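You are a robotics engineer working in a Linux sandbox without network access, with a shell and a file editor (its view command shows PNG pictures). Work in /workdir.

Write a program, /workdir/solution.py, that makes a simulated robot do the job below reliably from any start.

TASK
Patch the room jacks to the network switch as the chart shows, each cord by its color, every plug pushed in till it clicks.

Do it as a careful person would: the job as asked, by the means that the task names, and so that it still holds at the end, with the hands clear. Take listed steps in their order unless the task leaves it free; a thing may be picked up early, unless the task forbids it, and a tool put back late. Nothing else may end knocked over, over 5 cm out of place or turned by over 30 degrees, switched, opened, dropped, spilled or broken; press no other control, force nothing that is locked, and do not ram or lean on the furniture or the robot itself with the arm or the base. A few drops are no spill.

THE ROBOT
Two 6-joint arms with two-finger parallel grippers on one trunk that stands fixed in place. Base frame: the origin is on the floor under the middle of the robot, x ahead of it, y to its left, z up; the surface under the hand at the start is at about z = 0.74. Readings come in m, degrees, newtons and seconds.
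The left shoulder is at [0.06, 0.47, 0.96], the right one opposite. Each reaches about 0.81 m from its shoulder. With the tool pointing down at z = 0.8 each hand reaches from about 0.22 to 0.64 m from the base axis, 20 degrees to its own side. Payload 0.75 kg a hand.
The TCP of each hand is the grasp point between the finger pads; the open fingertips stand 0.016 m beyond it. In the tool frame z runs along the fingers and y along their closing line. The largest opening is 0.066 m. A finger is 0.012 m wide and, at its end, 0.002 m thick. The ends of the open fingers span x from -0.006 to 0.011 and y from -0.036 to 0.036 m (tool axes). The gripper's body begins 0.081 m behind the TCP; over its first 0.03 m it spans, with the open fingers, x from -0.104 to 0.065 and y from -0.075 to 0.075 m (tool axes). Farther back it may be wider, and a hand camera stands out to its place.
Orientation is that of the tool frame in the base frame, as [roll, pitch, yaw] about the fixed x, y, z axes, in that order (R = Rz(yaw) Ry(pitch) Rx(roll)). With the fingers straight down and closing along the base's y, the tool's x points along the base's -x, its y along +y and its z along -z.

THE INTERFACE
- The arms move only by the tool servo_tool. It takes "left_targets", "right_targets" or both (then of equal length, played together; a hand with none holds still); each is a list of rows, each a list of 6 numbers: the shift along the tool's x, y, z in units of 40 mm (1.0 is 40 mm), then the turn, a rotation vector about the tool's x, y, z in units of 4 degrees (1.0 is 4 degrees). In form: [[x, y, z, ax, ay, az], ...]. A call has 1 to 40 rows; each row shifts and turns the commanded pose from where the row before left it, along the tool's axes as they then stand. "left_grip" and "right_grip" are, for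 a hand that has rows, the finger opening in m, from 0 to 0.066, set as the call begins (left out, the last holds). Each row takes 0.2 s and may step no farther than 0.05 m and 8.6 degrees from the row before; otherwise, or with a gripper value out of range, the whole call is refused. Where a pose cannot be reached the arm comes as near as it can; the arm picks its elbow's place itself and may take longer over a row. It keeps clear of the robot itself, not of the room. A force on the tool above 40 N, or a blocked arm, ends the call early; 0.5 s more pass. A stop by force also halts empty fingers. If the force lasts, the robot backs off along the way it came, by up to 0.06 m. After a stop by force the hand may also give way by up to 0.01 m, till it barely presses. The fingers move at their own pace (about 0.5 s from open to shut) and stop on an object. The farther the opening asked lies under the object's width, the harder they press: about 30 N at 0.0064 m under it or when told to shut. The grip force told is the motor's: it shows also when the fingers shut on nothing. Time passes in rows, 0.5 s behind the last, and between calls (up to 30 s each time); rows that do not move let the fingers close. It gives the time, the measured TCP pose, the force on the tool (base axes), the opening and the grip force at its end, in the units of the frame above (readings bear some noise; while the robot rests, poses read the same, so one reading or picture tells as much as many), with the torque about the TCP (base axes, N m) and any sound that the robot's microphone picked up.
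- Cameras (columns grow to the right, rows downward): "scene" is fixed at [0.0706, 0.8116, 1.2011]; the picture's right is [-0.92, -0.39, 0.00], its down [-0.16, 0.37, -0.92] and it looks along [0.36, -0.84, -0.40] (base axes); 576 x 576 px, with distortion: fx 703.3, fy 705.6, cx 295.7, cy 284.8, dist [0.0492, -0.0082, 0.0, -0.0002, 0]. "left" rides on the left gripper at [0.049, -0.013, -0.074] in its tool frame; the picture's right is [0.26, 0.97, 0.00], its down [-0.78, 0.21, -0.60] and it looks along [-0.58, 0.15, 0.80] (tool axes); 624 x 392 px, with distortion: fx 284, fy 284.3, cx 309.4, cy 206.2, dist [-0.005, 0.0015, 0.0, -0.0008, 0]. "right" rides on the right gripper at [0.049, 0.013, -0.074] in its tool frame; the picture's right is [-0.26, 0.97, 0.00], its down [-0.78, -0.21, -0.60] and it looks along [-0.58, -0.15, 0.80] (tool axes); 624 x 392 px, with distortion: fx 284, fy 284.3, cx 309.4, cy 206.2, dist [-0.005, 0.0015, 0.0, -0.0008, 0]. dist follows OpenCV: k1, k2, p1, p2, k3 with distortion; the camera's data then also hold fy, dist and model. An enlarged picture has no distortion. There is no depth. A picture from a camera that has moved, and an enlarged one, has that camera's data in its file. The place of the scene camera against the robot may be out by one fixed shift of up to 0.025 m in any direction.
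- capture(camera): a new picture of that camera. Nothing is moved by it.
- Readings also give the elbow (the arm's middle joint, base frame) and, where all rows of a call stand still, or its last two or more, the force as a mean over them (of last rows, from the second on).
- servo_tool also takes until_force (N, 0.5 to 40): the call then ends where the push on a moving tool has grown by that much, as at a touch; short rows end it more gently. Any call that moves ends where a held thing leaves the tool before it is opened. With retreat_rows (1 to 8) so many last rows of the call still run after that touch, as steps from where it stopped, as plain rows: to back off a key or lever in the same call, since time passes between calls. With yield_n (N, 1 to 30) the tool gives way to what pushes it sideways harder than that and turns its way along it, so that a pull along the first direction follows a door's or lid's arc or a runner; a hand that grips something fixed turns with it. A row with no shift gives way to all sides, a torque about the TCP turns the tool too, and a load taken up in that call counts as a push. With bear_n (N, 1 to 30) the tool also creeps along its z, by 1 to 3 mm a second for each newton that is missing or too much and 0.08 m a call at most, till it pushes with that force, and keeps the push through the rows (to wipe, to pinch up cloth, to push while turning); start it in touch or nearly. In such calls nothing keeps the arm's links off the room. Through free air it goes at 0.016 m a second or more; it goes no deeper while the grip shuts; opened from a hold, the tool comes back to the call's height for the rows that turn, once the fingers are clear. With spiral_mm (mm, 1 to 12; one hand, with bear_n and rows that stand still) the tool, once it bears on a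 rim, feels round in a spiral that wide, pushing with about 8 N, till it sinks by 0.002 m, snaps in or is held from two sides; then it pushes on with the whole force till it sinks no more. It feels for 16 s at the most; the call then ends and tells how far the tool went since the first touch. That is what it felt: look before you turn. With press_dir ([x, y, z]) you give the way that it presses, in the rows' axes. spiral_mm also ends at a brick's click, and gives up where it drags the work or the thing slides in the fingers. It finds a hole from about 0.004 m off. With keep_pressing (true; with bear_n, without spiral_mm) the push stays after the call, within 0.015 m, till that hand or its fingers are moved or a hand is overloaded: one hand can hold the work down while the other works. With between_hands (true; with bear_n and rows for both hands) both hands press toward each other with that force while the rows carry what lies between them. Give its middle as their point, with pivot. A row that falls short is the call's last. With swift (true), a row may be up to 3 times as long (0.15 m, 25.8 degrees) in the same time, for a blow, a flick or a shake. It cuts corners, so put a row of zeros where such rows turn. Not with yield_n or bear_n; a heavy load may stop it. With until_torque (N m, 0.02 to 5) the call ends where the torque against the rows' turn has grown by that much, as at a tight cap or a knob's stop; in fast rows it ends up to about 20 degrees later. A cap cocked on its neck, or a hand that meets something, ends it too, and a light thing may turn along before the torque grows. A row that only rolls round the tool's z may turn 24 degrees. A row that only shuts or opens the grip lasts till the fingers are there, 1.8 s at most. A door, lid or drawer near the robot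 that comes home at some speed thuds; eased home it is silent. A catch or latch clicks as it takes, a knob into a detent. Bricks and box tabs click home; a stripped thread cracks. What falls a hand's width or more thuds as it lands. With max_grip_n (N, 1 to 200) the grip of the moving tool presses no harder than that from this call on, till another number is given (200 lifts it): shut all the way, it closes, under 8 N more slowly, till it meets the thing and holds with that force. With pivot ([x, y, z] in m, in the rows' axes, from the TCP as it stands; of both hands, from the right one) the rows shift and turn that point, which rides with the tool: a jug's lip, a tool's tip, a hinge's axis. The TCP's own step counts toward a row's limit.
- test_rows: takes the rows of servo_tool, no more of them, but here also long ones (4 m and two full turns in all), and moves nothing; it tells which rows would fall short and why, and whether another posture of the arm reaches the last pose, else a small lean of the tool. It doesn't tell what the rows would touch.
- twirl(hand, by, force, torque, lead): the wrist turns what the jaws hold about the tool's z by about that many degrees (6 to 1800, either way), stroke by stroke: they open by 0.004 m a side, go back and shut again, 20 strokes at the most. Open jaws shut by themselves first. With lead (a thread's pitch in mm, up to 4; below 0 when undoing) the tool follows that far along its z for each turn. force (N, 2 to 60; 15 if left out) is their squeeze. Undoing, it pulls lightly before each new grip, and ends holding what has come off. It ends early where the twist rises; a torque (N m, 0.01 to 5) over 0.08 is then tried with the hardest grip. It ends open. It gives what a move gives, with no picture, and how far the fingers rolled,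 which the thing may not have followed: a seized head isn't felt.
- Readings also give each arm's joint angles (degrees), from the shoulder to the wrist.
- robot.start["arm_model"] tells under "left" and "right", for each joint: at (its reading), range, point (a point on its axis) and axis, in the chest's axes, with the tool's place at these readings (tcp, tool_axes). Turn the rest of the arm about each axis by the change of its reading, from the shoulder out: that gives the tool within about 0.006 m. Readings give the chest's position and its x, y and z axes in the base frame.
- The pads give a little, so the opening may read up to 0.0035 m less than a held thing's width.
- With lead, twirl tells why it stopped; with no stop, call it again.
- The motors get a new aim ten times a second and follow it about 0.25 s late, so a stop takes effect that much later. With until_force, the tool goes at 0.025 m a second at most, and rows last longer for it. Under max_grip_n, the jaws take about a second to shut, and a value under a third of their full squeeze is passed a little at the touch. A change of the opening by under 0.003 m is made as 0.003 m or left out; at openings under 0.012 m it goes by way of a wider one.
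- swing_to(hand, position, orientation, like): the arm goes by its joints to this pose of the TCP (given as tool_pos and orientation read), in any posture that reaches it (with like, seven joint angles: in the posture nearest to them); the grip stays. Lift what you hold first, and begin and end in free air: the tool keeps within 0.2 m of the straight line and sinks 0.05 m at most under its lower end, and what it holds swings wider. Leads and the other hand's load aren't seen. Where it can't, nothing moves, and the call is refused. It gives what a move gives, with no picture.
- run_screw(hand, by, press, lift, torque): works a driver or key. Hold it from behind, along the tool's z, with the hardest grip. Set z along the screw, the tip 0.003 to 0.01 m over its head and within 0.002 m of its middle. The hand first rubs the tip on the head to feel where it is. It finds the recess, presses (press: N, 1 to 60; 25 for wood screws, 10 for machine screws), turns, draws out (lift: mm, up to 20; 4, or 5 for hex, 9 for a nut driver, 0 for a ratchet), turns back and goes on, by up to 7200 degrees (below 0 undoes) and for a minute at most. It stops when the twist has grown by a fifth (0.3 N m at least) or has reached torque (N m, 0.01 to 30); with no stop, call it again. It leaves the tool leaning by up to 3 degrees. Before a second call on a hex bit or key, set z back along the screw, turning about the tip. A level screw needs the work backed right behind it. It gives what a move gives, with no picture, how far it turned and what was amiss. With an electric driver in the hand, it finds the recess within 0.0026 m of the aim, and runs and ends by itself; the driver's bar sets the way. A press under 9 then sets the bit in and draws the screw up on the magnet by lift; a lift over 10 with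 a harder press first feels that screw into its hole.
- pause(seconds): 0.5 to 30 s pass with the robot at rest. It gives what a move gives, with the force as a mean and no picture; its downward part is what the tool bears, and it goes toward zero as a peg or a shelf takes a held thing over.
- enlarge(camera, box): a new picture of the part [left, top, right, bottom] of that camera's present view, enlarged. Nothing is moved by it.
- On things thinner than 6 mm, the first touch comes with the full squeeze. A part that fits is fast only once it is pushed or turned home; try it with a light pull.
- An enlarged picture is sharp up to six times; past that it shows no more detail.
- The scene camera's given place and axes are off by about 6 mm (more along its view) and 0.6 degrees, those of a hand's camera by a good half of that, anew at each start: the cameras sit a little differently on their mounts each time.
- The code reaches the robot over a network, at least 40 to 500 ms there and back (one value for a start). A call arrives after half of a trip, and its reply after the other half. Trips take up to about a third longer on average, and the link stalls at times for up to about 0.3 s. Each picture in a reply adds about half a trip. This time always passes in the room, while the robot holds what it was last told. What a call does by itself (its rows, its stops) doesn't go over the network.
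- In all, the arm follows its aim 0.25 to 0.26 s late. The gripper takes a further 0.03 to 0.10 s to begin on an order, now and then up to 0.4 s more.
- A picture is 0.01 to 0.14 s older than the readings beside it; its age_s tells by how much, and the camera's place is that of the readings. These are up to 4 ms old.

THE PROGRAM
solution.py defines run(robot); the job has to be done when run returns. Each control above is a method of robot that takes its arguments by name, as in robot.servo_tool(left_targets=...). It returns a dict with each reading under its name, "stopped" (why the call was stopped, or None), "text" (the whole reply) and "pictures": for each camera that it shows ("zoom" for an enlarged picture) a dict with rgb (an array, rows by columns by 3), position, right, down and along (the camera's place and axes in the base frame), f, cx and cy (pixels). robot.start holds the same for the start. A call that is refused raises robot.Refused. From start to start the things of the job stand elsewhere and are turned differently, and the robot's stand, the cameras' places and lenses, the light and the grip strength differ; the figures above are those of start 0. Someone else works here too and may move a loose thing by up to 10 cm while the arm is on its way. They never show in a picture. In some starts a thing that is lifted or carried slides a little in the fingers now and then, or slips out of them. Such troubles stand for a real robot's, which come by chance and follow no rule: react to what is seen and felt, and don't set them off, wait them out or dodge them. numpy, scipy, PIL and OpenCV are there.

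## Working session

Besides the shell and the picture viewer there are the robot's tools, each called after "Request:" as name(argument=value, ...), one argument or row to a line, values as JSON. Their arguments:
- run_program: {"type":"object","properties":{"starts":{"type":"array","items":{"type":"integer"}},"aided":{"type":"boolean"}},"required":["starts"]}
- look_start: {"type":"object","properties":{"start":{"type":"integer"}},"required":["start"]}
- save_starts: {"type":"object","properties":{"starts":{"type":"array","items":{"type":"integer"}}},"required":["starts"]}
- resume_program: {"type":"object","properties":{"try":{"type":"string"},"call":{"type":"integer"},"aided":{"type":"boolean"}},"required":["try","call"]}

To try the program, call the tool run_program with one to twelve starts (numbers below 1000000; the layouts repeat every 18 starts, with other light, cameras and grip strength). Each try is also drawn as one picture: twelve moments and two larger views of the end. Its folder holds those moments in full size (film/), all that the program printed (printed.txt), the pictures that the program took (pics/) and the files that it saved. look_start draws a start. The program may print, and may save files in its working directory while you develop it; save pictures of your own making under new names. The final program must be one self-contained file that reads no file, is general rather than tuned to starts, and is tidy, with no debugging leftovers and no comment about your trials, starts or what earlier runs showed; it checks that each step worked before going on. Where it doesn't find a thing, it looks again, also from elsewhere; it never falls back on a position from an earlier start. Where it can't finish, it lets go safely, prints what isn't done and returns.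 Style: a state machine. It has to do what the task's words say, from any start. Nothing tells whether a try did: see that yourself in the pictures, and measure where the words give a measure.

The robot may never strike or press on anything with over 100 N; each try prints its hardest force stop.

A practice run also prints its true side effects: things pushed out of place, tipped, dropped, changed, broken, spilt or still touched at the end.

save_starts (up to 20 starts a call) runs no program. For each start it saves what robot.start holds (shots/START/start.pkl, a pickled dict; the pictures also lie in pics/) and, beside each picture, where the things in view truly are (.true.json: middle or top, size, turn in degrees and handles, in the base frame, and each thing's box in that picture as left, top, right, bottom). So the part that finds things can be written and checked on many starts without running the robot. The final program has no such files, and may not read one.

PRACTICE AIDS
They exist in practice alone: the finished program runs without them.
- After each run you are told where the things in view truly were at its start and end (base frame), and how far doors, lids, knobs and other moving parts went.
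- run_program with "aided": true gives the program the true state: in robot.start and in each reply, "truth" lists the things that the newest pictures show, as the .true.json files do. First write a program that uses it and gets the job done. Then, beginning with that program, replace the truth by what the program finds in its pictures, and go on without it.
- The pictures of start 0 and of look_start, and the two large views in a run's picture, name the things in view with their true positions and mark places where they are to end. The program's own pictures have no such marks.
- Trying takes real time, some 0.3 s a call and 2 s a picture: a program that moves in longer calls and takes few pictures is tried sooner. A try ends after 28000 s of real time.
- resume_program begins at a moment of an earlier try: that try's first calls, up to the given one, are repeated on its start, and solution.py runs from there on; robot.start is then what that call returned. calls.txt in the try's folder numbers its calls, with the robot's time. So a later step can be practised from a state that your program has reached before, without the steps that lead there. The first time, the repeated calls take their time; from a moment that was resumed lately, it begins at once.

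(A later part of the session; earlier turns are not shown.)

```bash
cd /workdir; cat src/50_job*
```

```text
# ---------------------------------------------------------------- the job

ANY_ROLL = (0, 30, -30, 60, -60, 90)
CHART_LOOKOUTS = ((0, -6), (0, 4), (0, -16), (0, 14), (0, -26), (0.12, -15), (0.12, -30))
JACK_LOOKOUTS = ((6, 5), (6, 13), (13, 8), (-2, 8))
SEARCH_RADII = np.array([2.0, 2.0, 2.6, 1.5, 3.0]) * MM
PUSHING_FORCES = (8, 12, 16, 20, 24, 28)
PULLING_FORCES = (8, 14, 20, 26)
# Tool places (x, z in the panel's frame) and pitches that pan the camera over the table from one point.
SURVEY_LOOKOUTS = ((-0.151, 0.217, 20), (-0.167, 0.2, 5), (-0.186, 0.189, -10))
MOST_PLANS, MOST_SETBACKS = 90, 60


class Job:
    """The state machine. Each state does one step, checks it and returns the next state."""

    def __init__(self, robot):
        self.robot = robot
        self.arms = [Arm(robot, name) for name in ("left", "right")]
        self.calibration = self.table = self.chart = self.plan = None
        self.labels = {}
        # The spot that is being gripped (base frame), the plug in the fingers (tool frame) and its jack (base frame).
        self.seen = self.held = self.jack = None
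        self.landing = self.retreat = 0
        self.entries = self.plans = self.setbacks = 0
        self.snagged = False

    def run(self):
        state = self.find_panel
        while state:
            note("STATE", state.__name__)  #D
            try:
                state = state()
            except (Setback, self.robot.Refused) as setback:
                note("SETBACK", state.__name__, setback)  #D
                self.setbacks += 1
                self.snagged = isinstance(setback, Snag)
                state = self.recover if self.setbacks < MOST_SETBACKS + 4 else None
        self.report()

    def report(self):
        if not self.chart:
            print("Not done: the panel was not found or its chart could not be read.")
            return
        missing = [f"{colour} in jack {jack + 1} from the left"
                   for colour, jacks in self.chart.items() for jack in jacks if jack not in self.table.filled]
        print("Not done: " + ", ".join(missing) if missing else "All plugs are in.")

    @property
    def panel(self):
        return self.calibration.panel

    @property
    def empty_jacks(self):
        return [jack for jack in ALL_JACKS if jack not in self.table.filled]

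    @property
    def nearest_first(self):
        return sorted(self.arms, key=lambda arm: arm is not self.arm)

    # ---- moving

    @staticmethod
    def go(arm, goal, grip=None):
        """Takes the hand to the goal, above everything that stands on the table."""
        ends = [shifted(pose, (0, 0, max(0, SAFE_Z - pose[2, 3]))) for pose in (arm.pose, goal)]
        if distance(arm.pose, ends[0]) > 12 * MM:
            arm.travel(ends[0])
        arm.travel(ends[1], goal, grip=grip)

    def park(self, arm):
        goal = leaning((0.30, 0.45 * arm.side, 1.02))
        if distance(arm.pose, goal) > 30 * MM:
            self.go(arm, goal)

    def bring(self, arm, goal):
        """Only one hand is before the panel at a time."""
        for other in self.arms:
            if other is not arm:
                self.park(other)
        self.arm = arm
        self.go(arm, goal, WIDE_OPEN)

    def lookout(self, arm, place, yaw=0, pitch=0):
        """A tool pose given in the panel's frame, drawn toward the arm's side till it is in easy reach."""
        poses = [self.panel @ leaning(np.add(place, (0, arm.side * aside, 0)), yaw, pitch) for aside in np.arange(0, 0.3, 0.02)]
        return next((pose for pose in poses if arm.margin([pose]) > 8 and np.linalg.norm(arm.wrist(pose)) < 0.555), poses[-1])

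    def tool_at_spot(self, behind=0, above=0):
        """The tool pose of the grasp, or one so far behind it along the cord and above it along the fingers."""
        grasp = self.plan.grasp
        return backed_off(levelled(self.seen) @ frame((-behind, 0, min(behind, 2.5 * MM))) @ inverse(grasp.spot) @ grasp.tool, above)

    def tool_at_jack(self, depth, across=(0, 0), pitch=-2.0, yaw=0.0):
        """The tool pose that has the plug's tip this deep in the jack, tilted about the part that is inside.
        A plug that dips its nose jams, so it is held a little nose up."""
        inside = frame((max(depth, 0) / 2, 0, 0))
        return plug_in(self.jack @ inside @ frame(pitch=pitch, yaw=yaw) @ inverse(inside), depth, across) @ inverse(self.held)

    def depth_read(self):
        return apply(inverse(self.jack) @ self.arm.pose @ self.held, (NOSE[1, 0], 0, 0))[0]

    def check_hold(self):
        if not self.plan.grasp.widths[0] < self.arm.opening < self.plan.grasp.widths[1]:
            raise Setback("the fingers don't hold the plug")

    def wiggle(self, force):
        """Pushes the plug in with the force, or pulls it out, while rocking it so that it doesn't jam."""
        depth, phases = min(self.depth_read() + np.sign(force) * MM, SEATED_DEPTH), np.arange(1, 17) / 16 * 2 * np.pi
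        sideways = 4 * ramp(phases, 2 * np.pi, 1.6 * np.pi)
        self.arm.press([self.tool_at_jack(depth, pitch=3.5 * (np.sin(phase) - 1), yaw=2 * np.sin(2 * phase)) for phase in phases],
                       [self.jack[:3, :3] @ (force, side * np.cos(3 * phase), side * np.sin(3 * phase)) for side, phase in zip(sideways, phases)])
        show_tip(self, f"{force} N")  #D

    def back_out(self):
        """Draws the plug out of its jack. Tells whether it came out."""
        arm = self.arm
        arm.relax()
        for force in PULLING_FORCES:
            if self.depth_read() > 3 * MM:
                self.wiggle(-force)
        arm.relax()
        if self.depth_read() > 6 * MM:
            return False
        arm.travel(shifted(arm.pose, -max(0, self.depth_read() + 15 * MM) * self.jack[:3, 0]), step=5 * MM, free=False)
        return True

    def put_down(self, held, resting):
        """Lays the plug on the table and lets it go."""
        arm = self.arm
        arm.travel(*carrying_way(arm.pose, held, shifted(resting, (0, 0, 3 * MM))), step=15 * MM, free=False)
        self.let_go()

    def let_go(self):
        """Opens the fingers and, only once they are open, draws them back."""
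        arm = self.arm
        opening = max(22 * MM, min(arm.opening + 6 * MM, 28 * MM))
        for _ in range(3):
            arm.grip(opening)
            if arm.opening > opening - 4 * MM:
                break
        self.held = None
        arm.travel(backed_off(arm.pose, 50 * MM), step=12 * MM)

    # ---- looking

    def sight_panel(self, view, wide=14 * MM):
        """Finds the panel near where it is expected, and calibrates the arm by it. Gives its pose (tool frame) or None."""
        arm = self.arm
        pose = inverse(arm.pose) @ self.panel
        steps = np.arange(-wide, wide + 0.1 * MM, 0.75 * MM)
        pose = best_shift(view, jack_edges(view, self.empty_jacks, 2 * MM), pose, grid([-8 * MM, 0, 8 * MM], steps, steps))
        pose, share, count = fit_pose([view], lambda view, _: panel_outline(view, self.empty_jacks), pose, spread(15, 3), (2, 1.2, 0.6, 0.3))
        note("  panel", arm.name, round(share, 2), count)  #D
        if share < 0.6 or count < 35:
            snap("nopanel", view, [(apply(pose, np.vstack([e.points for e in panel_outline(view, self.empty_jacks)])), (0, 0, 255))])  #D
            return None
        self.learn_panel(view, pose, count)
        return pose

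    def learn_panel(self, view, pose, count):
        """The face's few edges tell its pitch poorly, and its other angles only where several jacks show."""
        turn = 0.7 if count > 150 else 2.0
        self.calibration.learn_panel(self.arm, pose, middle_in_sight(view, pose), spread(1.5, (turn, 6, turn)))

    def still_lying(self, view, plug):
        """Whether the view shows the plug where it lay before."""
        pose = inverse(self.arm.pose) @ plug.pose @ frame(roll=plug.roll)
        return shift_onto_plug(view, plug.colour, pose, 4 * MM)[1] > 0.75

    def loose_plugs(self, view, colour, known):
        """The plugs of a colour that the view shows lying on the table, beside those that are known."""
        arm, tool, found = self.arm, self.arm.pose, []
        seated = [view.project(apply(inverse(tool) @ self.table.at_jack(jack, SEATED_DEPTH), BOOT.mean(0))) for jack in self.table.filled]
        for place in boot_places(view, tool, colour, apply(self.panel, (-0.15, 0, 0))[:2], (0.15, 0.42)):
            pixel = view.project(apply(inverse(tool), place))
            if (any(np.linalg.norm(pixel - other) < 12 for other in seated)
                    or any(np.linalg.norm(place - apply(plug.pose, BOOT.mean(0))) < 12 * MM for plug in known + found)):
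                continue
            pose, rating = match_plug(view, tool, colour, place, range(0, 360, 10))
            if rating < 0.5:
                continue
            close = arm.look_closely(apply(pose, corners([[-0.045, -0.02, -0.01], [0.025, 0.02, 0.01]]))).of_colour(colour)
            pose, share = fit_lying_plug(close, colour, shift_onto_plug(close, colour, pose, 4 * MM)[0], ANY_ROLL)
            rating = rate_plug(close, colour, pose, np.zeros((1, 3)))[0]
            note("  plug", colour, rpy(inverse(self.panel) @ tool @ pose), round(share, 2), round(rating, 2))  #D
            snap("plug", close, [(plugpts(close, pose), (0, 255, 255))])  #D
            if rating > 0.45 and share > 0.5 and rating + share > 1.2:
                plug = lying_plug(colour, tool @ right_way_round(close, pose))
                if all(distance(plug.pose, other.pose) > 12 * MM for other in known + found):
                    found.append(plug)
                    if not self.plans:
                        self.calibration.learn_height(arm, pose)
                        tool = arm.pose
            if len(found) == self.table.unseen(colour):
                break
        return found

    def spot_plugs(self, view, earlier):
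        """Adds the plugs that the view shows to those on the table. Those that lie as they did earlier need no closer look."""
        table = self.table
        for colour in self.chart:
            own = view.of_colour(colour)
            for plug in earlier:
                known = [other for other in table.plugs if other.colour == colour]
                if (plug.colour == colour and table.unseen(colour) and self.still_lying(own, plug)
                        and all(distance(plug.pose, other.pose) > 12 * MM for other in known)):
                    table.plugs.append(plug)
            if table.unseen(colour):
                table.plugs += self.loose_plugs(own, colour, [plug for plug in table.plugs if plug.colour == colour])

    def sight_plug(self, wide, rolls=(0,)):
        """Measures the plug that is to be taken, if it lies within this distance of where it was last seen.
        Tells whether it was seen."""
        arm, colour = self.arm, self.plan.plug.colour
        expected = inverse(arm.pose) @ self.seen
        view = arm.look_closely(apply(expected, corners(PLUG_BODY + np.array([[-1], [1]]) * (wide + 2 * MM)))).of_colour(colour)
        pose, share = fit_lying_plug(view, colour, shift_onto_plug(view, colour, expected, wide)[0], rolls)
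        rating = rate_plug(view, colour, pose, np.zeros((1, 3)))[0]
        note("  sight plug", rpy(inverse(expected) @ pose), round(share, 2), round(rating, 2), contact_contrast(view, pose))  #D
        snap("sight", view, [(plugpts(view, pose), (0, 255, 255))])  #D
        if rating < 0.45 or share < 0.45 or rating + share < 1.1 or distance(pose, expected) > 2 * wide + 2 * MM:
            return False
        self.seen = arm.pose @ (right_way_round(view, pose) if rolls is ANY_ROLL else pose)
        return True

    def sight_cord(self, wide):
        """Measures the spot of the cord that is to be pinched, as sight_plug does a plug."""
        arm, colour = self.arm, self.plan.plug.colour
        expected = inverse(arm.pose) @ self.seen
        view = arm.look_closely(apply(expected, grid([-1, 1], [-1, 1], [-0.2]) * (wide + 14 * MM))).of_colour(colour)
        pose, rating = match_cord(view, colour, expected, wide)
        note("  sight cord", rpy(inverse(expected) @ pose), round(rating, 2))  #D
        snap("cord", view, [(apply(pose, grid(np.arange(-11, 12, 2), [-2.3, 2.3], [-4]) * MM), (0, 255, 255))])  #D
        if rating > 0.4:
            self.seen = arm.pose @ pose
        return rating > 0.4

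    def sight_spot(self, wide):
        return self.sight_cord(wide) if self.plan.grasp.widths == ON_CORD else self.sight_plug(wide)

    def view_held(self):
        """A close view of the plug in the fingers. Checks that no other cord is caught between them over it."""
        self.check_hold()
        view = self.arm.look_closely(apply(self.held, np.array([[-41, -6, -7], [-41, 6, -7], [18, -10, 8], [18, 10, 8]]) * MM))
        top = view.project(apply(self.held, grid(np.arange(-20, -3, 4), np.arange(-5, 6), [8]) * MM))
        covered = sample(view.cords(set(COLOURS) - {self.plan.plug.colour}), top).reshape(5, -1).mean(1)
        if covered.min() > 0.25:
            snap("caught", view)  #D
            raise Snag("another cord is caught in the fingers")
        return view

    def sight_held(self):
        """Measures how the plug sits between the fingers, and checks that it can be pushed in so."""
        arm, view = self.arm, self.view_held()
        pose, share = fit_held_plug(view, self.held)
        note("  held", rpy(inverse(self.plan.grasp.held) @ pose), round(share, 2), contact_contrast(view, pose))  #D
        snap("held", view, [(plugpts(view, pose), (0, 255, 255))])  #D
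        gripped = apply(inverse(pose), BETWEEN_TIPS)
        if share < 0.5 or not -20 * MM < gripped[0] < -4 * MM or not -12 * MM < gripped[2] < 3 * MM:
            raise Setback("the plug sits badly in the fingers")
        if share > 0.7 and right_way_round(view, pose) is not pose:
            raise Setback("the plug is upside down")
        tool = self.table.at_jack(self.plan.jack, SEATED_DEPTH) @ inverse(pose)
        if arm.margin([tool]) < 0.5 or self.table.clearance(apply(tool, hand_points(arm.opening)), self.table.filled) < 0.5 * MM:
            raise Setback("the hand has no room at the jack")
        self.held = pose

    def sight_jack(self, wide, deviations):
        """Measures where the jack is, if it lies within this distance of where it is expected. Tells whether it was seen."""
        arm, pose = self.arm, inverse(self.arm.pose) @ self.jack
        view = arm.look_closely(apply(pose, grid([0], [-1, 1], [-0.6, 1.1]) * (wide + 14 * MM)))
        view.hide(apply(self.held, corners(part)) for part in (NOSE, BOOT))
        seen, rating = match_jack(view, pose, wide)
        seen, share, count = fit_pose([view], jack_outline(self.plan.jack, self.empty_jacks), seen, deviations, (1.0, 0.6, 0.3, 0.3))
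        note("  jack", rpy(inverse(pose) @ seen), round(rating, 2), round(share, 2), count)  #D
        snap("jack", view, [(apply(seen, np.vstack([e.points for e in jack_outline(self.plan.jack, self.empty_jacks)(view, seen)])), (0, 0, 255))])  #D
< truncated lines 281-295 >
...         if seen is not None:
                    self.calibration = Calibration(self.arms, arm.pose @ seen)
                    self.table = Table(self.arms, self.calibration)
                    self.learn_panel(view, seen, 0)
                    return self.calibrate
        return self.withdraw

    def calibrate(self):
        """Each arm looks at the panel from several sides, to learn the errors of its readings."""
        for arm in self.nearest_first:
            self.bring(arm, self.lookout(arm, (-0.14, 0, 0.13), 0, 40))
            view = arm.look()
            seen = search_panel(view, arm.pose)
            if seen is not None:
                self.learn_panel(view, seen, 0)
            for place, yaw, pitch in (((-0.09, 0.05, 0.07), 0, 20), ((-0.12, 0.15, 0.08), -35, 10),
                                      ((-0.11, 0, 0.08), 30, 15), ((-0.19, 0.05, 0.12), 0, 15)):
                arm.travel(self.lookout(arm, np.multiply(place, (1, arm.side, 1)), yaw * arm.side, pitch))
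                self.sight_panel(arm.look())
        note("PANEL", rpy(self.panel))  #D
        return self.read_labels

    def read_labels(self):
        """Reads what is written over each jack."""
        self.labels = {}
        for arm, aside in itertools.product(self.nearest_first, (0, 0.08, -0.08)):
            self.bring(arm, self.lookout(arm, (-0.14, aside, 0.13), 0, 45))
            for row in (ROOM_JACKS, SWITCH_JACKS):
                unread = [jack for jack in ALL_JACKS if JACK_Y[jack] in row and jack not in self.labels]
                if unread:
                    view = arm.look_closely(apply(inverse(arm.pose) @ self.panel, corners(box_of(row) * [0, 1, 1])))
                    panel = self.sight_panel(view)
                    snap("labels", view)  #D
                    for jack in unread * (panel is not None):
                        label = jack_label(view, panel, jack)
                        if label:
                            self.labels[jack] = label
            if len(self.labels) == len(JACK_Y):
                return self.read_chart
        raise Setback("the labels can't be read")

    def read_chart(self):
        """Reads from the chart which room jack and which port each colour joins.
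        The fingers hide a part of it, so its cells are gathered over several looks."""
        rows = [{jack: label for jack, label in self.labels.items() if JACK_Y[jack] in row} for row in (ROOM_JACKS, SWITCH_JACKS)]
        between_fingers = np.vstack([finger_points(np.array([TIP_FRONT, FINGER_ROOT]), side, WIDE_OPEN) for side in (1, -1)])
        jacks = {}
        for arm, (aside, yaw) in itertools.product(self.nearest_first, CHART_LOOKOUTS):
            self.bring(arm, self.lookout(arm, (-0.16, aside * arm.side, 0.2), yaw * arm.side, 15))
            view = arm.look_closely(between_fingers)
            snap("chart", view)  #D
            for (colour, end), word in chart_cells(view, inverse(arm.pose) @ self.panel).items():
                jack = same_word(word, rows[end])
                if jack is not None:
                    jacks[colour, end] = jack
            note("CHART", jacks)  #D
            if len(set(jacks.values())) == 2 * len(COLOURS):
                self.chart = {colour: (jacks[colour, 0], jacks[colour, 1]) for colour in COLOURS}
                return self.survey
        raise Setback("the chart can't be read")

    def survey(self):
        """Looks over the table till all loose plugs are found, or at least their cords lead to them."""
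        table = self.table
        self.plan = self.jack = None
        if len(table.filled) == 2 * len(self.chart):
            return self.verify
        earlier, table.plugs, table.top = [plug for plug in table.plugs if plug.sure], [], TopView(self.panel)
        offset = (0, 0.05, -0.05)[self.setbacks % 3]
        for index, (aside, arm) in enumerate(itertools.product((offset, 0.2), self.nearest_first)):
            for x, z, pitch in SURVEY_LOOKOUTS:
                self.bring(arm, self.lookout(arm, (x, aside * arm.side, z), -10 * arm.side, pitch))
                view = arm.look()
                self.sight_panel(view)
                snap("scan", view)  #D
                self.spot_plugs(view, earlier)
                table.top.add(view, arm.pose)
            inferred = [plug for colour in self.chart for plug in table.inferred(colour)] if index else []
            if len(inferred) == sum(map(table.unseen, self.chart)):
                break
        table.plugs += inferred
        show_table(self)  #D
        return self.choose

    def choose(self):
        self.plans += 1
        if self.plans > MOST_PLANS:
            return self.withdraw
        self.plan = self.table.next_plan(self.chart)
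        if not self.plan:
            raise Setback("no plug that can be taken was seen")
        show_plan(self)  #D
        return self.peek

    def peek(self):
        """Looks down the way that the fingers will come, to see whether all lies as planned and what lies across it."""
        plan, table = self.plan, self.table
        arm, planned, grasp = plan.arm, plan.plug, plan.grasp
        self.bring(arm, peephole(arm, planned.pose @ grasp.tool))
        pinching = grasp.widths == ON_CORD
        self.seen = planned.pose @ (grasp.spot if pinching else frame(roll=planned.roll))
        if not (self.sight_cord(8 * MM) if pinching else self.sight_plug(12 * MM, ANY_ROLL)):
            table.plugs = table.others(planned)
            raise Setback("the plug is not where it was")
        plug = lying_plug(planned.colour, self.seen)
        if not pinching and (distance(plug.pose, planned.pose) > 14 * MM or abs(heading(inverse(planned.pose) @ plug.pose)) > 14
                             or not grasp.rolls[0] - 5 < plug.roll < grasp.rolls[1] + 5):
            table.plugs, way = table.others(planned) + [plug], None
        else:
            spot = inverse(arm.pose) @ levelled(self.seen)
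            way = table.way_in(plan, arm.look_closely(apply(spot, corners(np.array([[-75, -22, -6], [20, 22, 15]]) * MM))), spot)
        if not way:
            table.tried.append(plan)
            return self.choose
        self.landing, self.retreat = way
        return self.take

    def take(self):
        """Closes in on the spot, looking again at each step, sets the fingertips on the table and grips."""
        arm, grasp = self.arm, self.plan.grasp
        self.go(arm, self.tool_at_spot(self.landing, HOVER), grasp.opening)
        seen = self.sight_spot(12 * MM)
        arm.travel(self.tool_at_spot(self.landing, 24 * MM), step=10 * MM)
        if not self.sight_spot(5 * MM if seen else 10 * MM) and not seen:
            raise Setback("the plug is not where it was")
        arm.travel(self.tool_at_spot(self.landing, 0 if self.landing else 7 * MM), step=6 * MM, free=not self.landing)
        self.sight_spot(3 * MM)
        goal = self.tool_at_spot()
        arm.travel(goal, step=4 * MM, free=False)
        note("  landed", ((arm.pose - goal)[:3, 3] / MM).round(1), arm.force)  #D
        if goal[2, 3] < JACK_Z:
            depth, force = (3 * MM, 5) if grasp.widths == ON_CORD else (0, 2)
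            arm.press([shifted(goal, (0, 0, -depth))], [np.array([0, 0, -force - 5 * abs(goal[2, 1])])])
        note("  pressed", ((arm.pose - goal)[:3, 3] / MM).round(1), arm.force)  #D
        if arm.pose[2, 3] - goal[2, 3] > 6.5 * MM:
            raise Setback("the fingers came down on something")
        arm.grip(0)
        self.held = grasp.held
        note("  closed", arm.opening, ((arm.pose - goal)[:3, 3] / MM).round(1), arm.force)  #D
        self.check_hold()
        return self.lift

    def lift(self):
        arm = self.arm
        drawn = shifted(arm.pose, levelled(self.seen)[:3, :3] @ (-self.retreat, 0, self.retreat / 10))
        arm.travel(drawn, backed_off(drawn, HOVER), step=12 * MM)
        self.check_hold()
        return self.carry if self.plan.resting is None else self.lay_down

    def lay_down(self):
        if self.plan.grasp.widths == ON_BOOT:
            self.view_held()
        self.put_down(self.held, self.plan.resting)
        self.table.plugs = self.table.others(self.plan.plug)
        self.table.tried.append(self.plan)
        return self.survey

    def carry(self):
        self.sight_held()
        self.jack, self.entries = jack_pose(self.panel, self.plan.jack), 0
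        self.arm.travel(*carrying_way(self.arm.pose, self.held, self.jack_lookouts()[0]), step=20 * MM)
        return self.find_jack

    def jack_lookouts(self):
        """Poses of the plug at which the camera sees past it to the jack."""
        return [plug_in(self.jack, -STANDOFF, (-aside * self.arm.side * MM, -below * MM)) for aside, below in JACK_LOOKOUTS]

    def find_jack(self):
        for index, place in enumerate(self.jack_lookouts()):
            if index or self.entries:
                self.arm.travel(place @ inverse(self.held), step=8 * MM)
            self.sight_held()
            if self.sight_jack(13 * MM, spread(5, (1, 2, 1))):
                return self.aim
        raise Setback("the jack is not in sight")

    def aim(self):
        """Brings the plug's tip straight before the jack and measures both once more."""
        self.arm.travel(self.tool_at_jack(-20 * MM), self.tool_at_jack(-11 * MM), step=6 * MM)
        self.sight_held()
        self.sight_jack(4 * MM, spread(1.5, (0.5, 1.5, 0.5)))
        return self.enter

    def enter(self):
        """Sets the nose on the jack and circles it there under a light push, so that it slips in."""
        arm, steps = self.arm, np.arange(30)
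        arm.clicked = False
        arm.travel(self.tool_at_jack(-4 * MM), self.tool_at_jack(1 * MM), step=3 * MM, free=False)
        show_tip(self, "in")  #D
        radii = np.minimum(1, steps / 20) * np.minimum(1, steps[::-1] / 3)
        circle = radii[:, None] * np.column_stack([np.cos(36 * DEG * steps), np.sin(36 * DEG * steps)])
        arm.press([self.tool_at_jack(1.5 * MM, SEARCH_RADII[self.entries] * point) for point in circle],
                  [self.jack[:3, :3] @ (4.5, *(2 * point)) for point in circle])
        show_tip(self, "circle")  #D
        return self.push

    def push(self):
        """Pushes harder and harder till the latch clicks, as long as the plug goes in as far as it should."""
        arm = self.arm
        for force in PUSHING_FORCES:
            self.wiggle(force)
            if arm.clicked:
                return self.release
            if self.depth_read() < min((force - 2) / 3, 8) * MM:
                break
        snap("blocked", arm.look_closely(apply(self.held, grid([-10, 20], [-12, 12], [-5, 12]) * MM)))  #D
        self.entries += 1
        if not self.back_out():
            return self.release
        if self.entries == len(SEARCH_RADII):
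            raise Setback("the plug doesn't go in")
        return self.find_jack

    def release(self):
        self.table.filled[self.plan.jack] = self.plan.plug.colour
        self.table.plugs = self.table.others(self.plan.plug)
        self.arm.relax()
        self.let_go()
        return self.survey

    def verify(self):
        """Looks closely at the plugged jacks. One that has lost its plug counts as empty again,
        and a plug that stands out is taken anew."""
        table, unsure = self.table, dict(self.table.filled)
        for arm, aside, row in itertools.product(self.nearest_first, (0, 0.05, -0.05), (ROOM_JACKS, SWITCH_JACKS)):
            jacks = {jack: colour for jack, colour in table.filled.items() if JACK_Y[jack] in row}
            if not unsure.keys() & jacks:
                continue
            self.bring(arm, self.lookout(arm, (-0.07, row.mean() + aside, 0.12), 0, 22))
            view = arm.look_closely(apply(inverse(arm.pose) @ self.panel, corners(box_of(row) * [0, 1, 0.8] - [[0.03, 0, 0], [0, 0, 0]])))
            panel = self.sight_panel(view)
            panel = inverse(arm.pose) @ self.panel if panel is None else panel
            for jack, shortfall in shortfalls(view, panel, jacks).items():
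                if jack in unsure and shortfall > 3 * MM:
                    return self.reseat(jack, shortfall)
                unsure.pop(jack, None)
            lost = [jack for jack in unsure.keys() & jacks if dark_jacks(view, panel)[jack] > 0]
            for jack in lost:
                del table.filled[jack]
            note("  unsure", unsure, "lost", lost)  #D
            if lost:
                return self.survey
        return self.withdraw

    def reseat(self, jack, shortfall):
        table = self.table
        plug = Plug(table.filled.pop(jack), table.at_jack(jack, SEATED_DEPTH - shortfall))
        self.plan = table.insertion(plug, [], jack, table.pushers(jack, PLAIN_GRASPS))
        self.plans += 1
        if not self.plan or self.plans > MOST_PLANS:
            raise Setback("a plug that stands out can't be taken")
        self.seen, self.landing, self.retreat = plug.pose, 0, 30 * MM
        self.bring(self.plan.arm, self.tool_at_spot(0, 90 * MM))
        return self.take

    def recover(self):
        """After a setback: leaves a plug that has clicked in, lays any other back, and starts afresh."""
        arm, plan = self.arm, self.plan
        if plan and not any(plan is each for each in self.table.tried):
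            self.table.tried.append(plan)
        if self.held is not None and arm.opening > ON_CORD[0] and (arm.pose @ self.held)[2, 3] > TABLE_Z + 25 * MM:
            return self.lay_back
        if arm.pose[2, 3] < SAFE_Z - 20 * MM:
            self.let_go()
        self.held = None
        if self.setbacks >= MOST_SETBACKS:
            return self.withdraw
        return self.survey if self.chart else self.read_labels if self.table else self.find_panel

    def lay_back(self):
        """Lays the plug where it is easier to take or, if it is caught, where it was taken; failing that, down where it is."""
        arm, plan, held = self.arm, self.plan, self.held
        if self.jack is not None:
            if arm.clicked and distance(arm.pose @ held, plug_in(self.jack, SEATED_DEPTH)) < 6 * MM or not self.back_out():
                return self.release
        relay = not self.snagged and self.table.relay(plan.plug, plan.jack, [(0, arm, plan.grasp)])
        origin = lying_plug(plan.plug.colour, plan.plug.pose @ frame((-self.retreat, 0, 0))).pose
        self.held = None
        try:
            self.put_down(*((plan.grasp.held, relay.resting) if relay else (inverse(plan.grasp.tool), origin)))
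        except Snag:
            here = lying_plug(plan.plug.colour, arm.pose @ held).pose
            self.put_down(held, shifted(here, (min(0, self.panel[0, 3] - 80 * MM - here[0, 3]), 0, 0)))
        return self.recover

    def withdraw(self):
        for arm in self.nearest_first:
            self.park(arm)
        return None


def run(robot):
    Job(robot).run()
```

```bash
cd /workdir; sed -n 276,300p src/50_job.py; cat src/40_plan.py
```

```text
        view.hide(apply(self.held, corners(part)) for part in (NOSE, BOOT))
        seen, rating = match_jack(view, pose, wide)
        seen, share, count = fit_pose([view], jack_outline(self.plan.jack, self.empty_jacks), seen, deviations, (1.0, 0.6, 0.3, 0.3))
        note("  jack", rpy(inverse(pose) @ seen), round(rating, 2), round(share, 2), count)  #D
        snap("jack", view, [(apply(seen, np.vstack([e.points for e in jack_outline(self.plan.jack, self.empty_jacks)(view, seen)])), (0, 0, 255))])  #D
        if rating < 0.4 or share < 0.55 or count < 15:
            return False
        seen = arm.pose @ seen
        self.jack = frame(seen[:3, 3], roll=np.arcsin(seen[2, 1]) / DEG, yaw=heading(seen))
        return True

    # ---- states

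    def find_panel(self):
        for x, z, pitch in ((0.32, 0.92, 40), (0.28, 0.96, 30), (0.38, 0.90, 40)):
            for arm, y in itertools.product(self.arms, (0.15, 0.02, 0.32)):
                self.bring(arm, leaning((x, y * arm.side, z), 0, pitch))
                view = arm.look()
                seen = search_panel(view, arm.pose)
                if seen is not None:
                    self.calibration = Calibration(self.arms, arm.pose @ seen)
                    self.table = Table(self.arms, self.calibration)
                    self.learn_panel(view, seen, 0)
                    return self.calibrate
        return self.withdraw


# ---------------------------------------------------------------- planning

# Sections of a finger (z, front x, back x, thickness) and the rest of the hand, in tool axes.
FINGER_SECTIONS = np.array([[-80, -20, 20, 42], [-45, -20, 20, 40], [-26, -16, 21, 33], [-18, -12, 18, 24],
                            [-7, -8, 15, 14], [16, 0, 10, 2.5]]) * MM
HAND_BODY = np.vstack([grid([-45, -10, 25], np.linspace(-80, 80, 5), [-81, -111]), grid([-104], [-25, 25], [-90, -111]),
                       grid([35, 65], [-35, 0, 35], [-62, -95]), grid([-25, 25], [-25, 25], [-140, -170, -200])]) * MM
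TRUNK = (np.array([[-0.3, -0.7, 0], [0.168, 0.7, 0.842]]),
         np.array([[-0.3, 0.36, 0], [0.16, 0.7, 1.0]]), np.array([[-0.3, -0.7, 0], [0.16, -0.36, 1.0]]))
NEAREST_X, TABLE_DEPTH = 0.245, 0.25
SAFE_Z = 0.88
HOVER = 60 * MM
CARRY_Z = JACK_Z + 27 * MM
STANDOFF = 35 * MM
LEAST_MARGIN = 2.0
EASY_REACH = 0.52

# What the closed fingers may read with the boot, the cone or the cord between them.
ON_BOOT, ON_CONE, ON_CORD = (11.3 * MM, 14.6 * MM), (3.5 * MM, 14.6 * MM), (1 * MM, 6.5 * MM)

# A plug that isn't sure has only been inferred from the run of its cord.
Plug = namedtuple("Plug", "colour pose roll sure", defaults=(0.0, True))
# tool and spot (what the fingers aim at) are poses in the plug's frame; held is the plug's pose in the tool frame.
Grasp = namedtuple("Grasp", "tool held opening widths rolls cost spot", defaults=(np.eye(4),))
# A plan with a resting place lays the plug down there; one without takes it into the jack.
Plan = namedtuple("Plan", "arm plug jack grasp resting cost")


def finger_skin():
    heights = np.concatenate([np.arange(16, -30, -4), np.arange(-34, -81, -9)]) * MM
    front, back, thickness = (np.interp(heights, FINGER_SECTIONS[:, 0], column) for column in FINGER_SECTIONS.T[1:])
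    return np.vstack([np.column_stack([front + share * (back - front), thickness, heights]) for share in np.linspace(0, 1, 4)])


FINGER_SKIN = finger_skin()


def hand_points(opening):
    return np.vstack([finger_points(FINGER_SKIN, side, opening) for side in (1, -1)] + [HAND_BODY])


def fingertips_at(tool, place):
    """The tool pose, shifted so that the middle between the fingers' ends is at the place."""
    return shifted(tool, place - apply(tool, BETWEEN_TIPS))


def touching(tool, opening):
    """The tool pose (frame of a lying plug), raised or lowered till the hand touches the table."""
    return shifted(tool, (0, 0, BOOT[0, 2] - apply(tool, hand_points(opening))[:, 2].min()))


def boot_grasp(pitch, roll=0, turn=0, opening=22 * MM):
    """A firm hold on the boot's flat sides. A hand that leans aside by the roll turns the plug with it as it shuts."""
    level = touching(fingertips_at(leaning((0, 0, 0), turn, pitch), (-10 * MM, 0, 0)), opening)
    cost = abs(pitch - 24) / 8 + (roll / 14.5) ** 2 + turn / 60 + (22 - opening / MM) / 2
    return Grasp(touching(frame(roll=roll) @ level, opening), inverse(level), opening, ON_BOOT, (roll - 32, roll + 32), cost)


def cone_pinch(roll, turn, undone=0):
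    """A hold on the round cone, which stays as it lies however the hand leans aside.
    A plug that lies on its side or its back is laid down with so much of its roll undone."""
    tool = frame(roll=roll) @ leaning((0, 0, 0), turn)
    tool = fingertips_at(tool, np.array([-31.5 * MM, 0, 0]) + 5 * MM * tool[:3, 2])
    rolls = sorted(np.sign(undone) * np.array([45, 180])) if undone else (-60, 60)
    held = inverse(touching(tool, 7.5 * MM)) @ frame(roll=undone)
    return Grasp(touching(tool, 16 * MM), held, 16 * MM, ON_CONE, rolls, 4 + abs(roll) / 10 + turn / 180)


def cord_pinch(roll, pitch, turn):
    """A hold on a cord that lies on the table, in the frame of the spot that is pinched."""
    tool = fingertips_at(frame(roll=roll) @ leaning((0, 0, 0), turn, pitch), (0, 0, 0))
    cost = 7 + (roll / 14) ** 2 + abs(pitch) / 20 + turn / 180
    return Grasp(touching(tool, 15 * MM), inverse(touching(tool, 4 * MM)), 15 * MM, ON_CORD, (-180, 180), cost)


PITCHES = (18, 25, 32, 38)
PLAIN_GRASPS = [boot_grasp(pitch) for pitch in PITCHES]
INSERTING_GRASPS = PLAIN_GRASPS + [boot_grasp(pitch, roll, 0, 20 * MM) for pitch in PITCHES
                                   for roll in (0, 8, -8, 16, -16, 22, -22, 28, -28, 36, -36)]
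MOVING_GRASPS = ([boot_grasp(pitch, 0, turn) for pitch in (0, 18, 32) for turn in (0, 180)]
                 + [boot_grasp(pitch, roll, turn, 20 * MM) for pitch in (0, 18, 34) for roll in (13, -13, 26, -26) for turn in (0, 180)]
                 + [cone_pinch(roll, turn) for roll in (0, 15, -15, 24, -24, 32, -32, 40, -40) for turn in (0, 180)]
                 + [cone_pinch(roll, turn, roll + 38 * np.sign(roll)) for roll in (25, -25, 40, -40) for turn in (0, 180)])
CORD_PINCHES = [cord_pinch(*angles) for angles in itertools.product((0, 16, -16), (0, 25, -20), (0, 180))]


def backed_off(tool, length):
    return tool @ frame((0, 0, -length))


def jack_pose(panel, jack):
    return panel @ frame((0, JACK_Y[jack], 0))


def plug_in(jack, depth, across=(0, 0)):
    """The pose of a plug whose tip is this deep in a jack of the given pose."""
    return jack @ frame((depth - NOSE[1, 0], *across))


def carrying_way(tool, held, end):
    """Tool poses that lift a held plug, carry it over what lies about and lower it at the end pose."""
    raised = [shifted(plug, (0, 0, CARRY_Z - plug[2, 3])) for plug in (levelled(tool @ held), end)]
    return [plug @ inverse(held) for plug in (*raised, end)]


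def peephole(arm, tool):
    """A pose high up from which the camera looks down the way that the fingers take to the tool pose."""
    upright = leaning((0, 0, 0), facing(tool), 10)
    for share in (1.0, 0.6, 0.3, 0.0):
        turn = to_vector(inverse(upright) @ tool @ frame(pitch=20)) * [0, 0, 0, share, share, share]
        pose = upright @ from_vector(turn)
        eye, sight = apply(pose, arm.mount[:3, 3]), apply(pose @ frame(pitch=-20), (0, 0, 1))
        pose[:3, 3] = apply(tool, BETWEEN_TIPS) + sight * (SAFE_Z + eye[2] - TABLE_Z) / sight[2] - eye
        if arm.margin([pose]) > 4:
            break
    return pose


def lying_plug(colour, seen):
    pose = levelled(seen)
    return Plug(colour, shifted(pose, (0, 0, LYING_Z - pose[2, 3])), roll_of(seen))


def cheapest(plans):
    return min((plan for plan in plans if plan), key=lambda plan: plan.cost, default=None)


class Table:
    """What lies before the panel, and the moves that this leaves room for."""

    def __init__(self, arms, calibration):
        self.arms, self.calibration = arms, calibration
        self.plugs, self.filled, self.tried, self.top = [], {}, [], None

    @property
    def panel(self):
        return self.calibration.panel

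    def others(self, plug):
        return [other for other in self.plugs if other is not plug]

    def at_jack(self, jack, depth):
        return plug_in(jack_pose(self.panel, jack), depth)

    def seated(self, colour):
        """The poses of the plugs of this colour that are in their jacks."""
        return [self.at_jack(jack, SEATED_DEPTH) for jack, each in self.filled.items() if each == colour]

    def unseen(self, colour):
        return 2 - len(self.seated(colour)) - sum(plug.colour == colour for plug in self.plugs)

    def inferred(self, colour):
        """The plugs of this colour that haven't been seen, as far as their cord leads to them."""
        known, found = self.seated(colour) + [plug.pose for plug in self.plugs if plug.colour == colour] or [None], []
        for _ in range(self.unseen(colour)):
            known.append(self.top.far_end(colour, known[-1]))
            if known[-1] is None:
                break
            found.append(Plug(colour, known[-1], sure=False))
        return found

    # ---- costs

    def room(self, pose, grasp, filled):
        """How far the hand, and the plug that it draws out from the pose, stay from fixed things."""
        parts = [(hand_points(grasp.opening), (0, 12, 30, 60))]
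        if grasp.widths != ON_CORD:
            parts.append((apply(grasp.held, grid(np.arange(-36, 13, 8), [-6, 6], [-6, 6]) * MM), (30, 45, 60)))
        points = [apply(backed_off(pose @ grasp.tool, length * MM), part) for part, lengths in parts for length in lengths]
        return self.clearance(np.vstack(points), filled)

    def clearance(self, points, filled):
        local = apply(inverse(self.panel), points)
        boxes = [box_of(ROOM_JACKS), box_of(SWITCH_JACKS), PLATE]
        boxes += [PLUG_BODY + [SEATED_DEPTH - NOSE[1, 0], JACK_Y[jack], 0] for jack in filled]
        return min(min(distance_to_box(local, box).min() for box in boxes),
                   min(distance_to_box(points, box).min() for box in TRUNK))

    def hindrance(self, plug, grasp, others, filled):
        """A cost for how awkward it is to take the plug so; None where it can't be done."""
        pose, (low, high) = plug.pose, grasp.rolls
        room = self.room(pose, grasp, filled) if low <= plug.roll <= high and (plug.sure or grasp.widths == ON_CORD) else -1
        if room < (-2 * MM if grasp.widths == ON_CONE else 1.5 * MM):
            return None
        tool = pose @ grasp.tool
        fingers = apply(tool, hand_points(grasp.opening))
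        tips = apply(tool, grid([0, 5, 10], [-1, 1], [16]) * [MM, grasp.opening / 2 + 1.2 * MM, MM])
        cost = grasp.cost + 2 * ((2 * plug.roll - low - high) / (high - low)) ** 2 + max(0, 6 - room / MM) + 2 * self.top.clutter(tips)
        for other in others:
            if distance(other.pose, tool) < 0.1:
                gaps = [min(distance_to_box(points, part).min() for part in (NOSE, BOOT, CONE))
                        for points in (apply(inverse(other.pose), fingers), apply(inverse(other.pose), tips) * [1, 1, 0])]
                cost += 0.6 * max(0, 1 - gaps[0] / MM) + 12 * ramp(gaps[1], 1.5 * MM, -1 * MM)
        return cost

    @staticmethod
    def strain(arm, tool, held, end):
        """A cost for how near its joints' ends the arm comes in a carry; None where it can't be done."""
        drawn = backed_off(tool, HOVER)
        way = [tool, drawn] + carrying_way(drawn, held, end)
        way.append(backed_off(way[-1], HOVER))
        if arm.margin(way) < LEAST_MARGIN:
            return None
        track = arm.track(arm.joints_for(tool), way[1:], 60 * MM)
        turn = wrap(np.diff([facing(arm.forward(joints)) for joints in track])).sum()
        margin = joint_margin(track)
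        if margin < LEAST_MARGIN or abs(turn) > 185:
            return None
        return max(0, 10 - margin) / 3 + 30 * max(0, np.linalg.norm(arm.wrist(tool)) - EASY_REACH)

    def tries(self, plug):
        """The plans that have been tried with a plug that lay there."""
        return [plan for plan in self.tried if plan.plug.colour == plug.colour and distance(plan.plug.pose, plug.pose) < 20 * MM]

    def doubt(self, arm, plug, grasp):
        """A cost for how much a grasp is like those that have been tried."""
        def alike(other):
            return np.linalg.norm(to_vector(inverse(other.tool) @ grasp.tool) / spread(15, 12)) < 1

        return sum((2 + 4 * alike(plan.grasp)) * (plan.arm is arm) + 4 * (plan.grasp.widths == grasp.widths) for plan in self.tries(plug))

    # ---- plans

    def pushers(self, jack, grasps):
        """The arms and grasps with which a plug can be pushed into the jack, as (cost, arm, grasp).
        A stretched arm pushes badly."""
        found = []
        for arm, grasp in itertools.product(self.arms, grasps):
            tool = self.at_jack(jack, SEATED_DEPTH + 5 * MM) @ inverse(grasp.held)
            reserve, reach = arm.margin([tool]), np.linalg.norm(arm.wrist(tool))
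            if reserve > LEAST_MARGIN:
                tries = sum(plan.jack == jack and plan.arm is arm and np.allclose(plan.grasp.held, grasp.held) for plan in self.tried)
                found.append((max(0, 10 - reserve) / 2 + 90 * max(0, reach - EASY_REACH) + tries, arm, grasp))
        return found

    def insertion(self, plug, others, jack, pushers):
        """The best plan to take a plug straight into its jack, or None."""
        options, best = [], None
        for cost, arm, grasp in pushers:
            tight = self.hindrance(plug, grasp, others, self.filled) if arm.margin([plug.pose @ grasp.tool]) > LEAST_MARGIN else None
            if tight is not None:
                options.append(Plan(arm, plug, jack, grasp, None, cost + tight + self.doubt(arm, plug, grasp)))
        for plan in sorted(options, key=lambda plan: plan.cost):
            if best and plan.cost >= best.cost:
                break
            strain = self.strain(plan.arm, plug.pose @ plan.grasp.tool, plan.grasp.held, self.at_jack(jack, -STANDOFF))
            if strain is not None:
                best = cheapest([best, plan._replace(cost=plan.cost + strain)])
        return best

    def resting_places(self, plug, jack):
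        """Places on the table for a plug, as (cost, pose), the nearer and clearer ones first.
        The cord will push it back toward the panel a little, and a loose cord must not trail over the table's edge."""
        places = apply(self.panel, grid(np.arange(0.045 - TABLE_DEPTH, -0.069, 0.015), np.arange(-0.26, 0.261, 0.02), [LYING_Z - JACK_Z]))
        places = places[places[:, 0] > NEAREST_X]
        anchors = [pose[:3, 3] for pose in self.seated(plug.colour)]
        footprint = np.vstack([grid(np.arange(-42, 19, 4), np.arange(-9, 10, 3), [0]), grid([-16, -12, -8, -4], [-15, -12, 12, 15], [0])]) * MM
        lying, options = heading(plug.pose), []
        for yaw in lying - np.copysign(1, lying) * np.arange(-50 * (abs(lying) < 60), abs(lying) + 55, 25):
            clutter = self.top.clutter(places[:, None] + apply(frame(yaw=yaw), footprint))
            trail = -apply(inverse(self.panel), places + apply(frame(yaw=yaw), (-0.12, 0, 0)))[:, 0]
            costs = (40 * clutter + 12 * np.linalg.norm(places - plug.pose[:3, 3], axis=1) + (abs(yaw - lying) / 50) ** 2
                     + 10 * np.linalg.norm(places - self.at_jack(jack, -0.1)[:3, 3], axis=1)
                     + 80 * np.maximum(0, apply(inverse(self.panel), places)[:, 0] + 0.115)
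                     + (20 if anchors else 60) * np.maximum(0, trail + 0.06 - TABLE_DEPTH))
            options += [(cost, frame(place, yaw=yaw)) for cost, place in zip(costs, places)]
        return sorted(options, key=lambda option: option[0])

    def can_lay(self, arm, plug, grasp, resting):
        """Whether the arm reaches the resting place, over the table and without pulling at the cord's other plug."""
        spot = resting @ grasp.spot
        return (all(distance(spot, anchor) < CORD_SPAN - 0.6 * distance(spot, resting) for anchor in self.seated(plug.colour))
                and apply(inverse(self.panel), spot[:3, 3])[0] > 20 * MM - TABLE_DEPTH
                and arm.margin([resting @ inverse(grasp.held)]) > 5)

    def relay(self, plug, jack, holds):
        """The best plan to lay a plug where it can then be taken into its jack, or None.
        The holds are (cost, arm, grasp), the best first."""
        pushers, best, weighed = self.pushers(jack, PLAIN_GRASPS), None, 0
        for cost, resting in self.resting_places(plug, jack) * bool(holds and pushers):
            if weighed == 60 or (best and cost + holds[0][0] + min(each[0] for each in pushers) + 1.5 > best.cost):
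                break
            if not any(arm.margin([resting @ grasp.tool]) > 8 for _, arm, grasp in pushers):
                continue
            able = ((extra, arm, grasp) for extra, arm, grasp in holds if self.can_lay(arm, plug, grasp, resting)
                    and self.room(resting, grasp._replace(tool=inverse(grasp.held), opening=36 * MM), self.filled) > 4 * MM)
            for extra, arm, grasp in itertools.islice(able, 3):
                strain = self.strain(arm, plug.pose @ grasp.tool, grasp.held, resting)
                if strain is not None:
                    onward = self.insertion(Plug(plug.colour, resting), self.others(plug), jack, pushers)
                    best = cheapest([best, onward and Plan(arm, plug, jack, grasp, resting, cost + extra + strain + onward.cost)])
                    weighed += bool(onward)
                    break
        return best

    def tail_pinches(self, plug):
        """Grasps of the cord behind a plug, where no other cord lies near."""
        surroundings, grasps = grid(np.arange(-12, 13, 3), np.arange(-12, 13, 3), [0]) * MM, []
        for pose, along in self.top.tail(plug.colour, plug.pose, self.seated(plug.colour)):
            spot = inverse(plug.pose) @ pose
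            cost = along / (25 * MM) + 30 * self.top.clutter(apply(pose, surroundings), plug.colour)
            grasps += [pinch._replace(tool=spot @ pinch.tool, held=pinch.held @ inverse(spot), cost=pinch.cost + cost, spot=spot)
                       for pinch in CORD_PINCHES]
        return grasps

    def holds(self, plug):
        """The best ways to take hold of a plug only to move it."""
        holds = []
        for grasp in MOVING_GRASPS + self.tail_pinches(plug):
            tight, tool = self.hindrance(plug, grasp, self.others(plug), self.filled), plug.pose @ grasp.tool
            for arm in self.arms * (tight is not None):
                margin = arm.margin([tool, backed_off(tool, HOVER)])
                if margin > LEAST_MARGIN:
                    holds.append((tight + max(0, 10 - margin) / 3 + self.doubt(arm, plug, grasp), arm, grasp))
        return sorted(holds, key=lambda hold: hold[0])[:14]

    def way_in(self, plan, view, spot):
        """From a peephole view of the spot to be gripped (levelled, tool frame): how far behind it the fingers come down,
        to slide in under the cords that lie across it, and how far they draw it out from under them before they lift it.
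        None if cords are in the way wherever they come down, unless much else has been tried."""
        grasp, tool = plan.grasp, inverse(plan.grasp.spot) @ plan.grasp.tool
        along, heights = np.linspace(-2, 12, 8) * MM, np.array([16, 4]) * MM
        ends = grid(along, np.outer([-1, 1], grasp.opening / 2 + np.array([0, 2.5]) * MM).ravel(), heights)
        gap = grid(along, np.linspace(-0.5, 0.5, 9) * grasp.opening, heights)
        cords, foreign = view.cords(COLOURS), view.cords(set(COLOURS) - {plan.plug.colour})

        def possible(back):
            pose = plan.plug.pose @ grasp.spot @ frame((-back, 0, 0))
            return (self.room(pose, grasp._replace(tool=tool), self.filled) > 3 * MM
                    and plan.arm.margin([pose @ tool, backed_off(pose @ tool, HOVER)]) > LEAST_MARGIN)

        def in_the_way(back):
            landed = spot @ frame((-back, 0, 0)) @ tool
            return sum(weight * sample(image, view.project(apply(landed, points))).mean()
                       for image, points, weight in ((cords, ends, 1), (foreign, gap, 3)))

        backs = [0, *itertools.takewhile(possible, np.arange(6, 43, 4) * MM)]
        landings = [back for back in backs if back < 60 * MM + apply(tool, BETWEEN_TIPS)[0]] if grasp.widths != ON_CORD else [0]
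        landing = min(landings, key=lambda back: in_the_way(back) + 2.5 * back + 0.04 * (back > 0))
        covered = sample(foreign, view.project(apply(spot, grid(np.arange(-24, 15, 2), [-4, 4], [6]) * MM))).sum() > 1.5
        note("  way in", [round(float(in_the_way(b)), 2) for b in backs], round(landing / MM), covered)  #D
        snap("way", view, [(apply(spot @ frame((-landing, 0, 0)) @ tool, ends), (0, 255, 255))])  #D
        if in_the_way(landing) > 0.12 + 0.1 * max(0, len(self.tries(plan.plug)) - 4):
            return None
        return landing, backs[-1] if covered or landing or grasp.widths == ON_CORD else 0

    def shadow(self, plug, jack):
        """How much harder the other plugs are to take once this jack is filled."""
        def cost(other, filled):
            costs = [self.hindrance(other, grasp, self.others(other), filled) for grasp in INSERTING_GRASPS[::3] + MOVING_GRASPS
                     if max(arm.margin([other.pose @ grasp.tool]) for arm in self.arms) > LEAST_MARGIN]
            return min([each for each in costs if each is not None], default=60)

        beneath = [other for other in self.others(plug) if distance(other.pose, self.at_jack(jack, 0)) < 0.14]
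        return sum(cost(other, [*self.filled, jack]) - cost(other, self.filled) for other in beneath)

    def delay(self, plug, jack, jacks):
        """How well this step can wait. Plugs near the panel go before plugged cords hang over them. A cord's first plug
        is the one that turns away from the second as it turns to the panel, and it takes the jack that lies away from it."""
        before_panel = -apply(inverse(self.panel), plug.pose[:3, 3])[0]
        delay = 60 * before_panel + self.shadow(plug, jack)
        if self.tried and self.tried[-1].plug.colour == plug.colour and self.tried[-1].jack == jack and not self.tries(plug):
            delay -= 15
        if len(jacks) == 1:
            return delay - 8 * (before_panel < 0.14)
        turn = heading(inverse(self.panel) @ plug.pose)
        side = next((apply(inverse(plug.pose), other.pose[:3, 3])[1] for other in self.others(plug) if other.colour == plug.colour), turn)
        return delay + 14 * (side * turn < 0) + 6 * (jack != (max(jacks) if side > 0 else min(jacks)))

    def next_plan(self, chart):
        """The step to take next, or None if no plug can be reached."""
        steps, best = [], None
        for plug in self.plugs:
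            jacks = [jack for jack in chart[plug.colour] if jack not in self.filled]
            steps += [(self.delay(plug, jack, jacks), plug, jack) for jack in jacks]
        for delay, plug, jack in sorted(steps, key=lambda step: step[0]):
            if best and delay >= best.cost:
                break
            plan = self.insertion(plug, self.others(plug), jack, self.pushers(jack, INSERTING_GRASPS))
            if not plan or plan.cost > 12:
                relay = self.relay(plug, jack, self.holds(plug))
                plan = cheapest([plan, relay and relay._replace(cost=relay.cost + 3)])
            best = cheapest([best, plan and plan._replace(cost=delay + max(0, plan.cost - 8) / 3)])
            note("   option", plug.colour, rpy(inverse(self.panel) @ plug.pose)[[0, 1, 5]], jack, round(delay, 1), plan and (round(plan.cost, 1), plan.resting is not None))  #D
        return best
```

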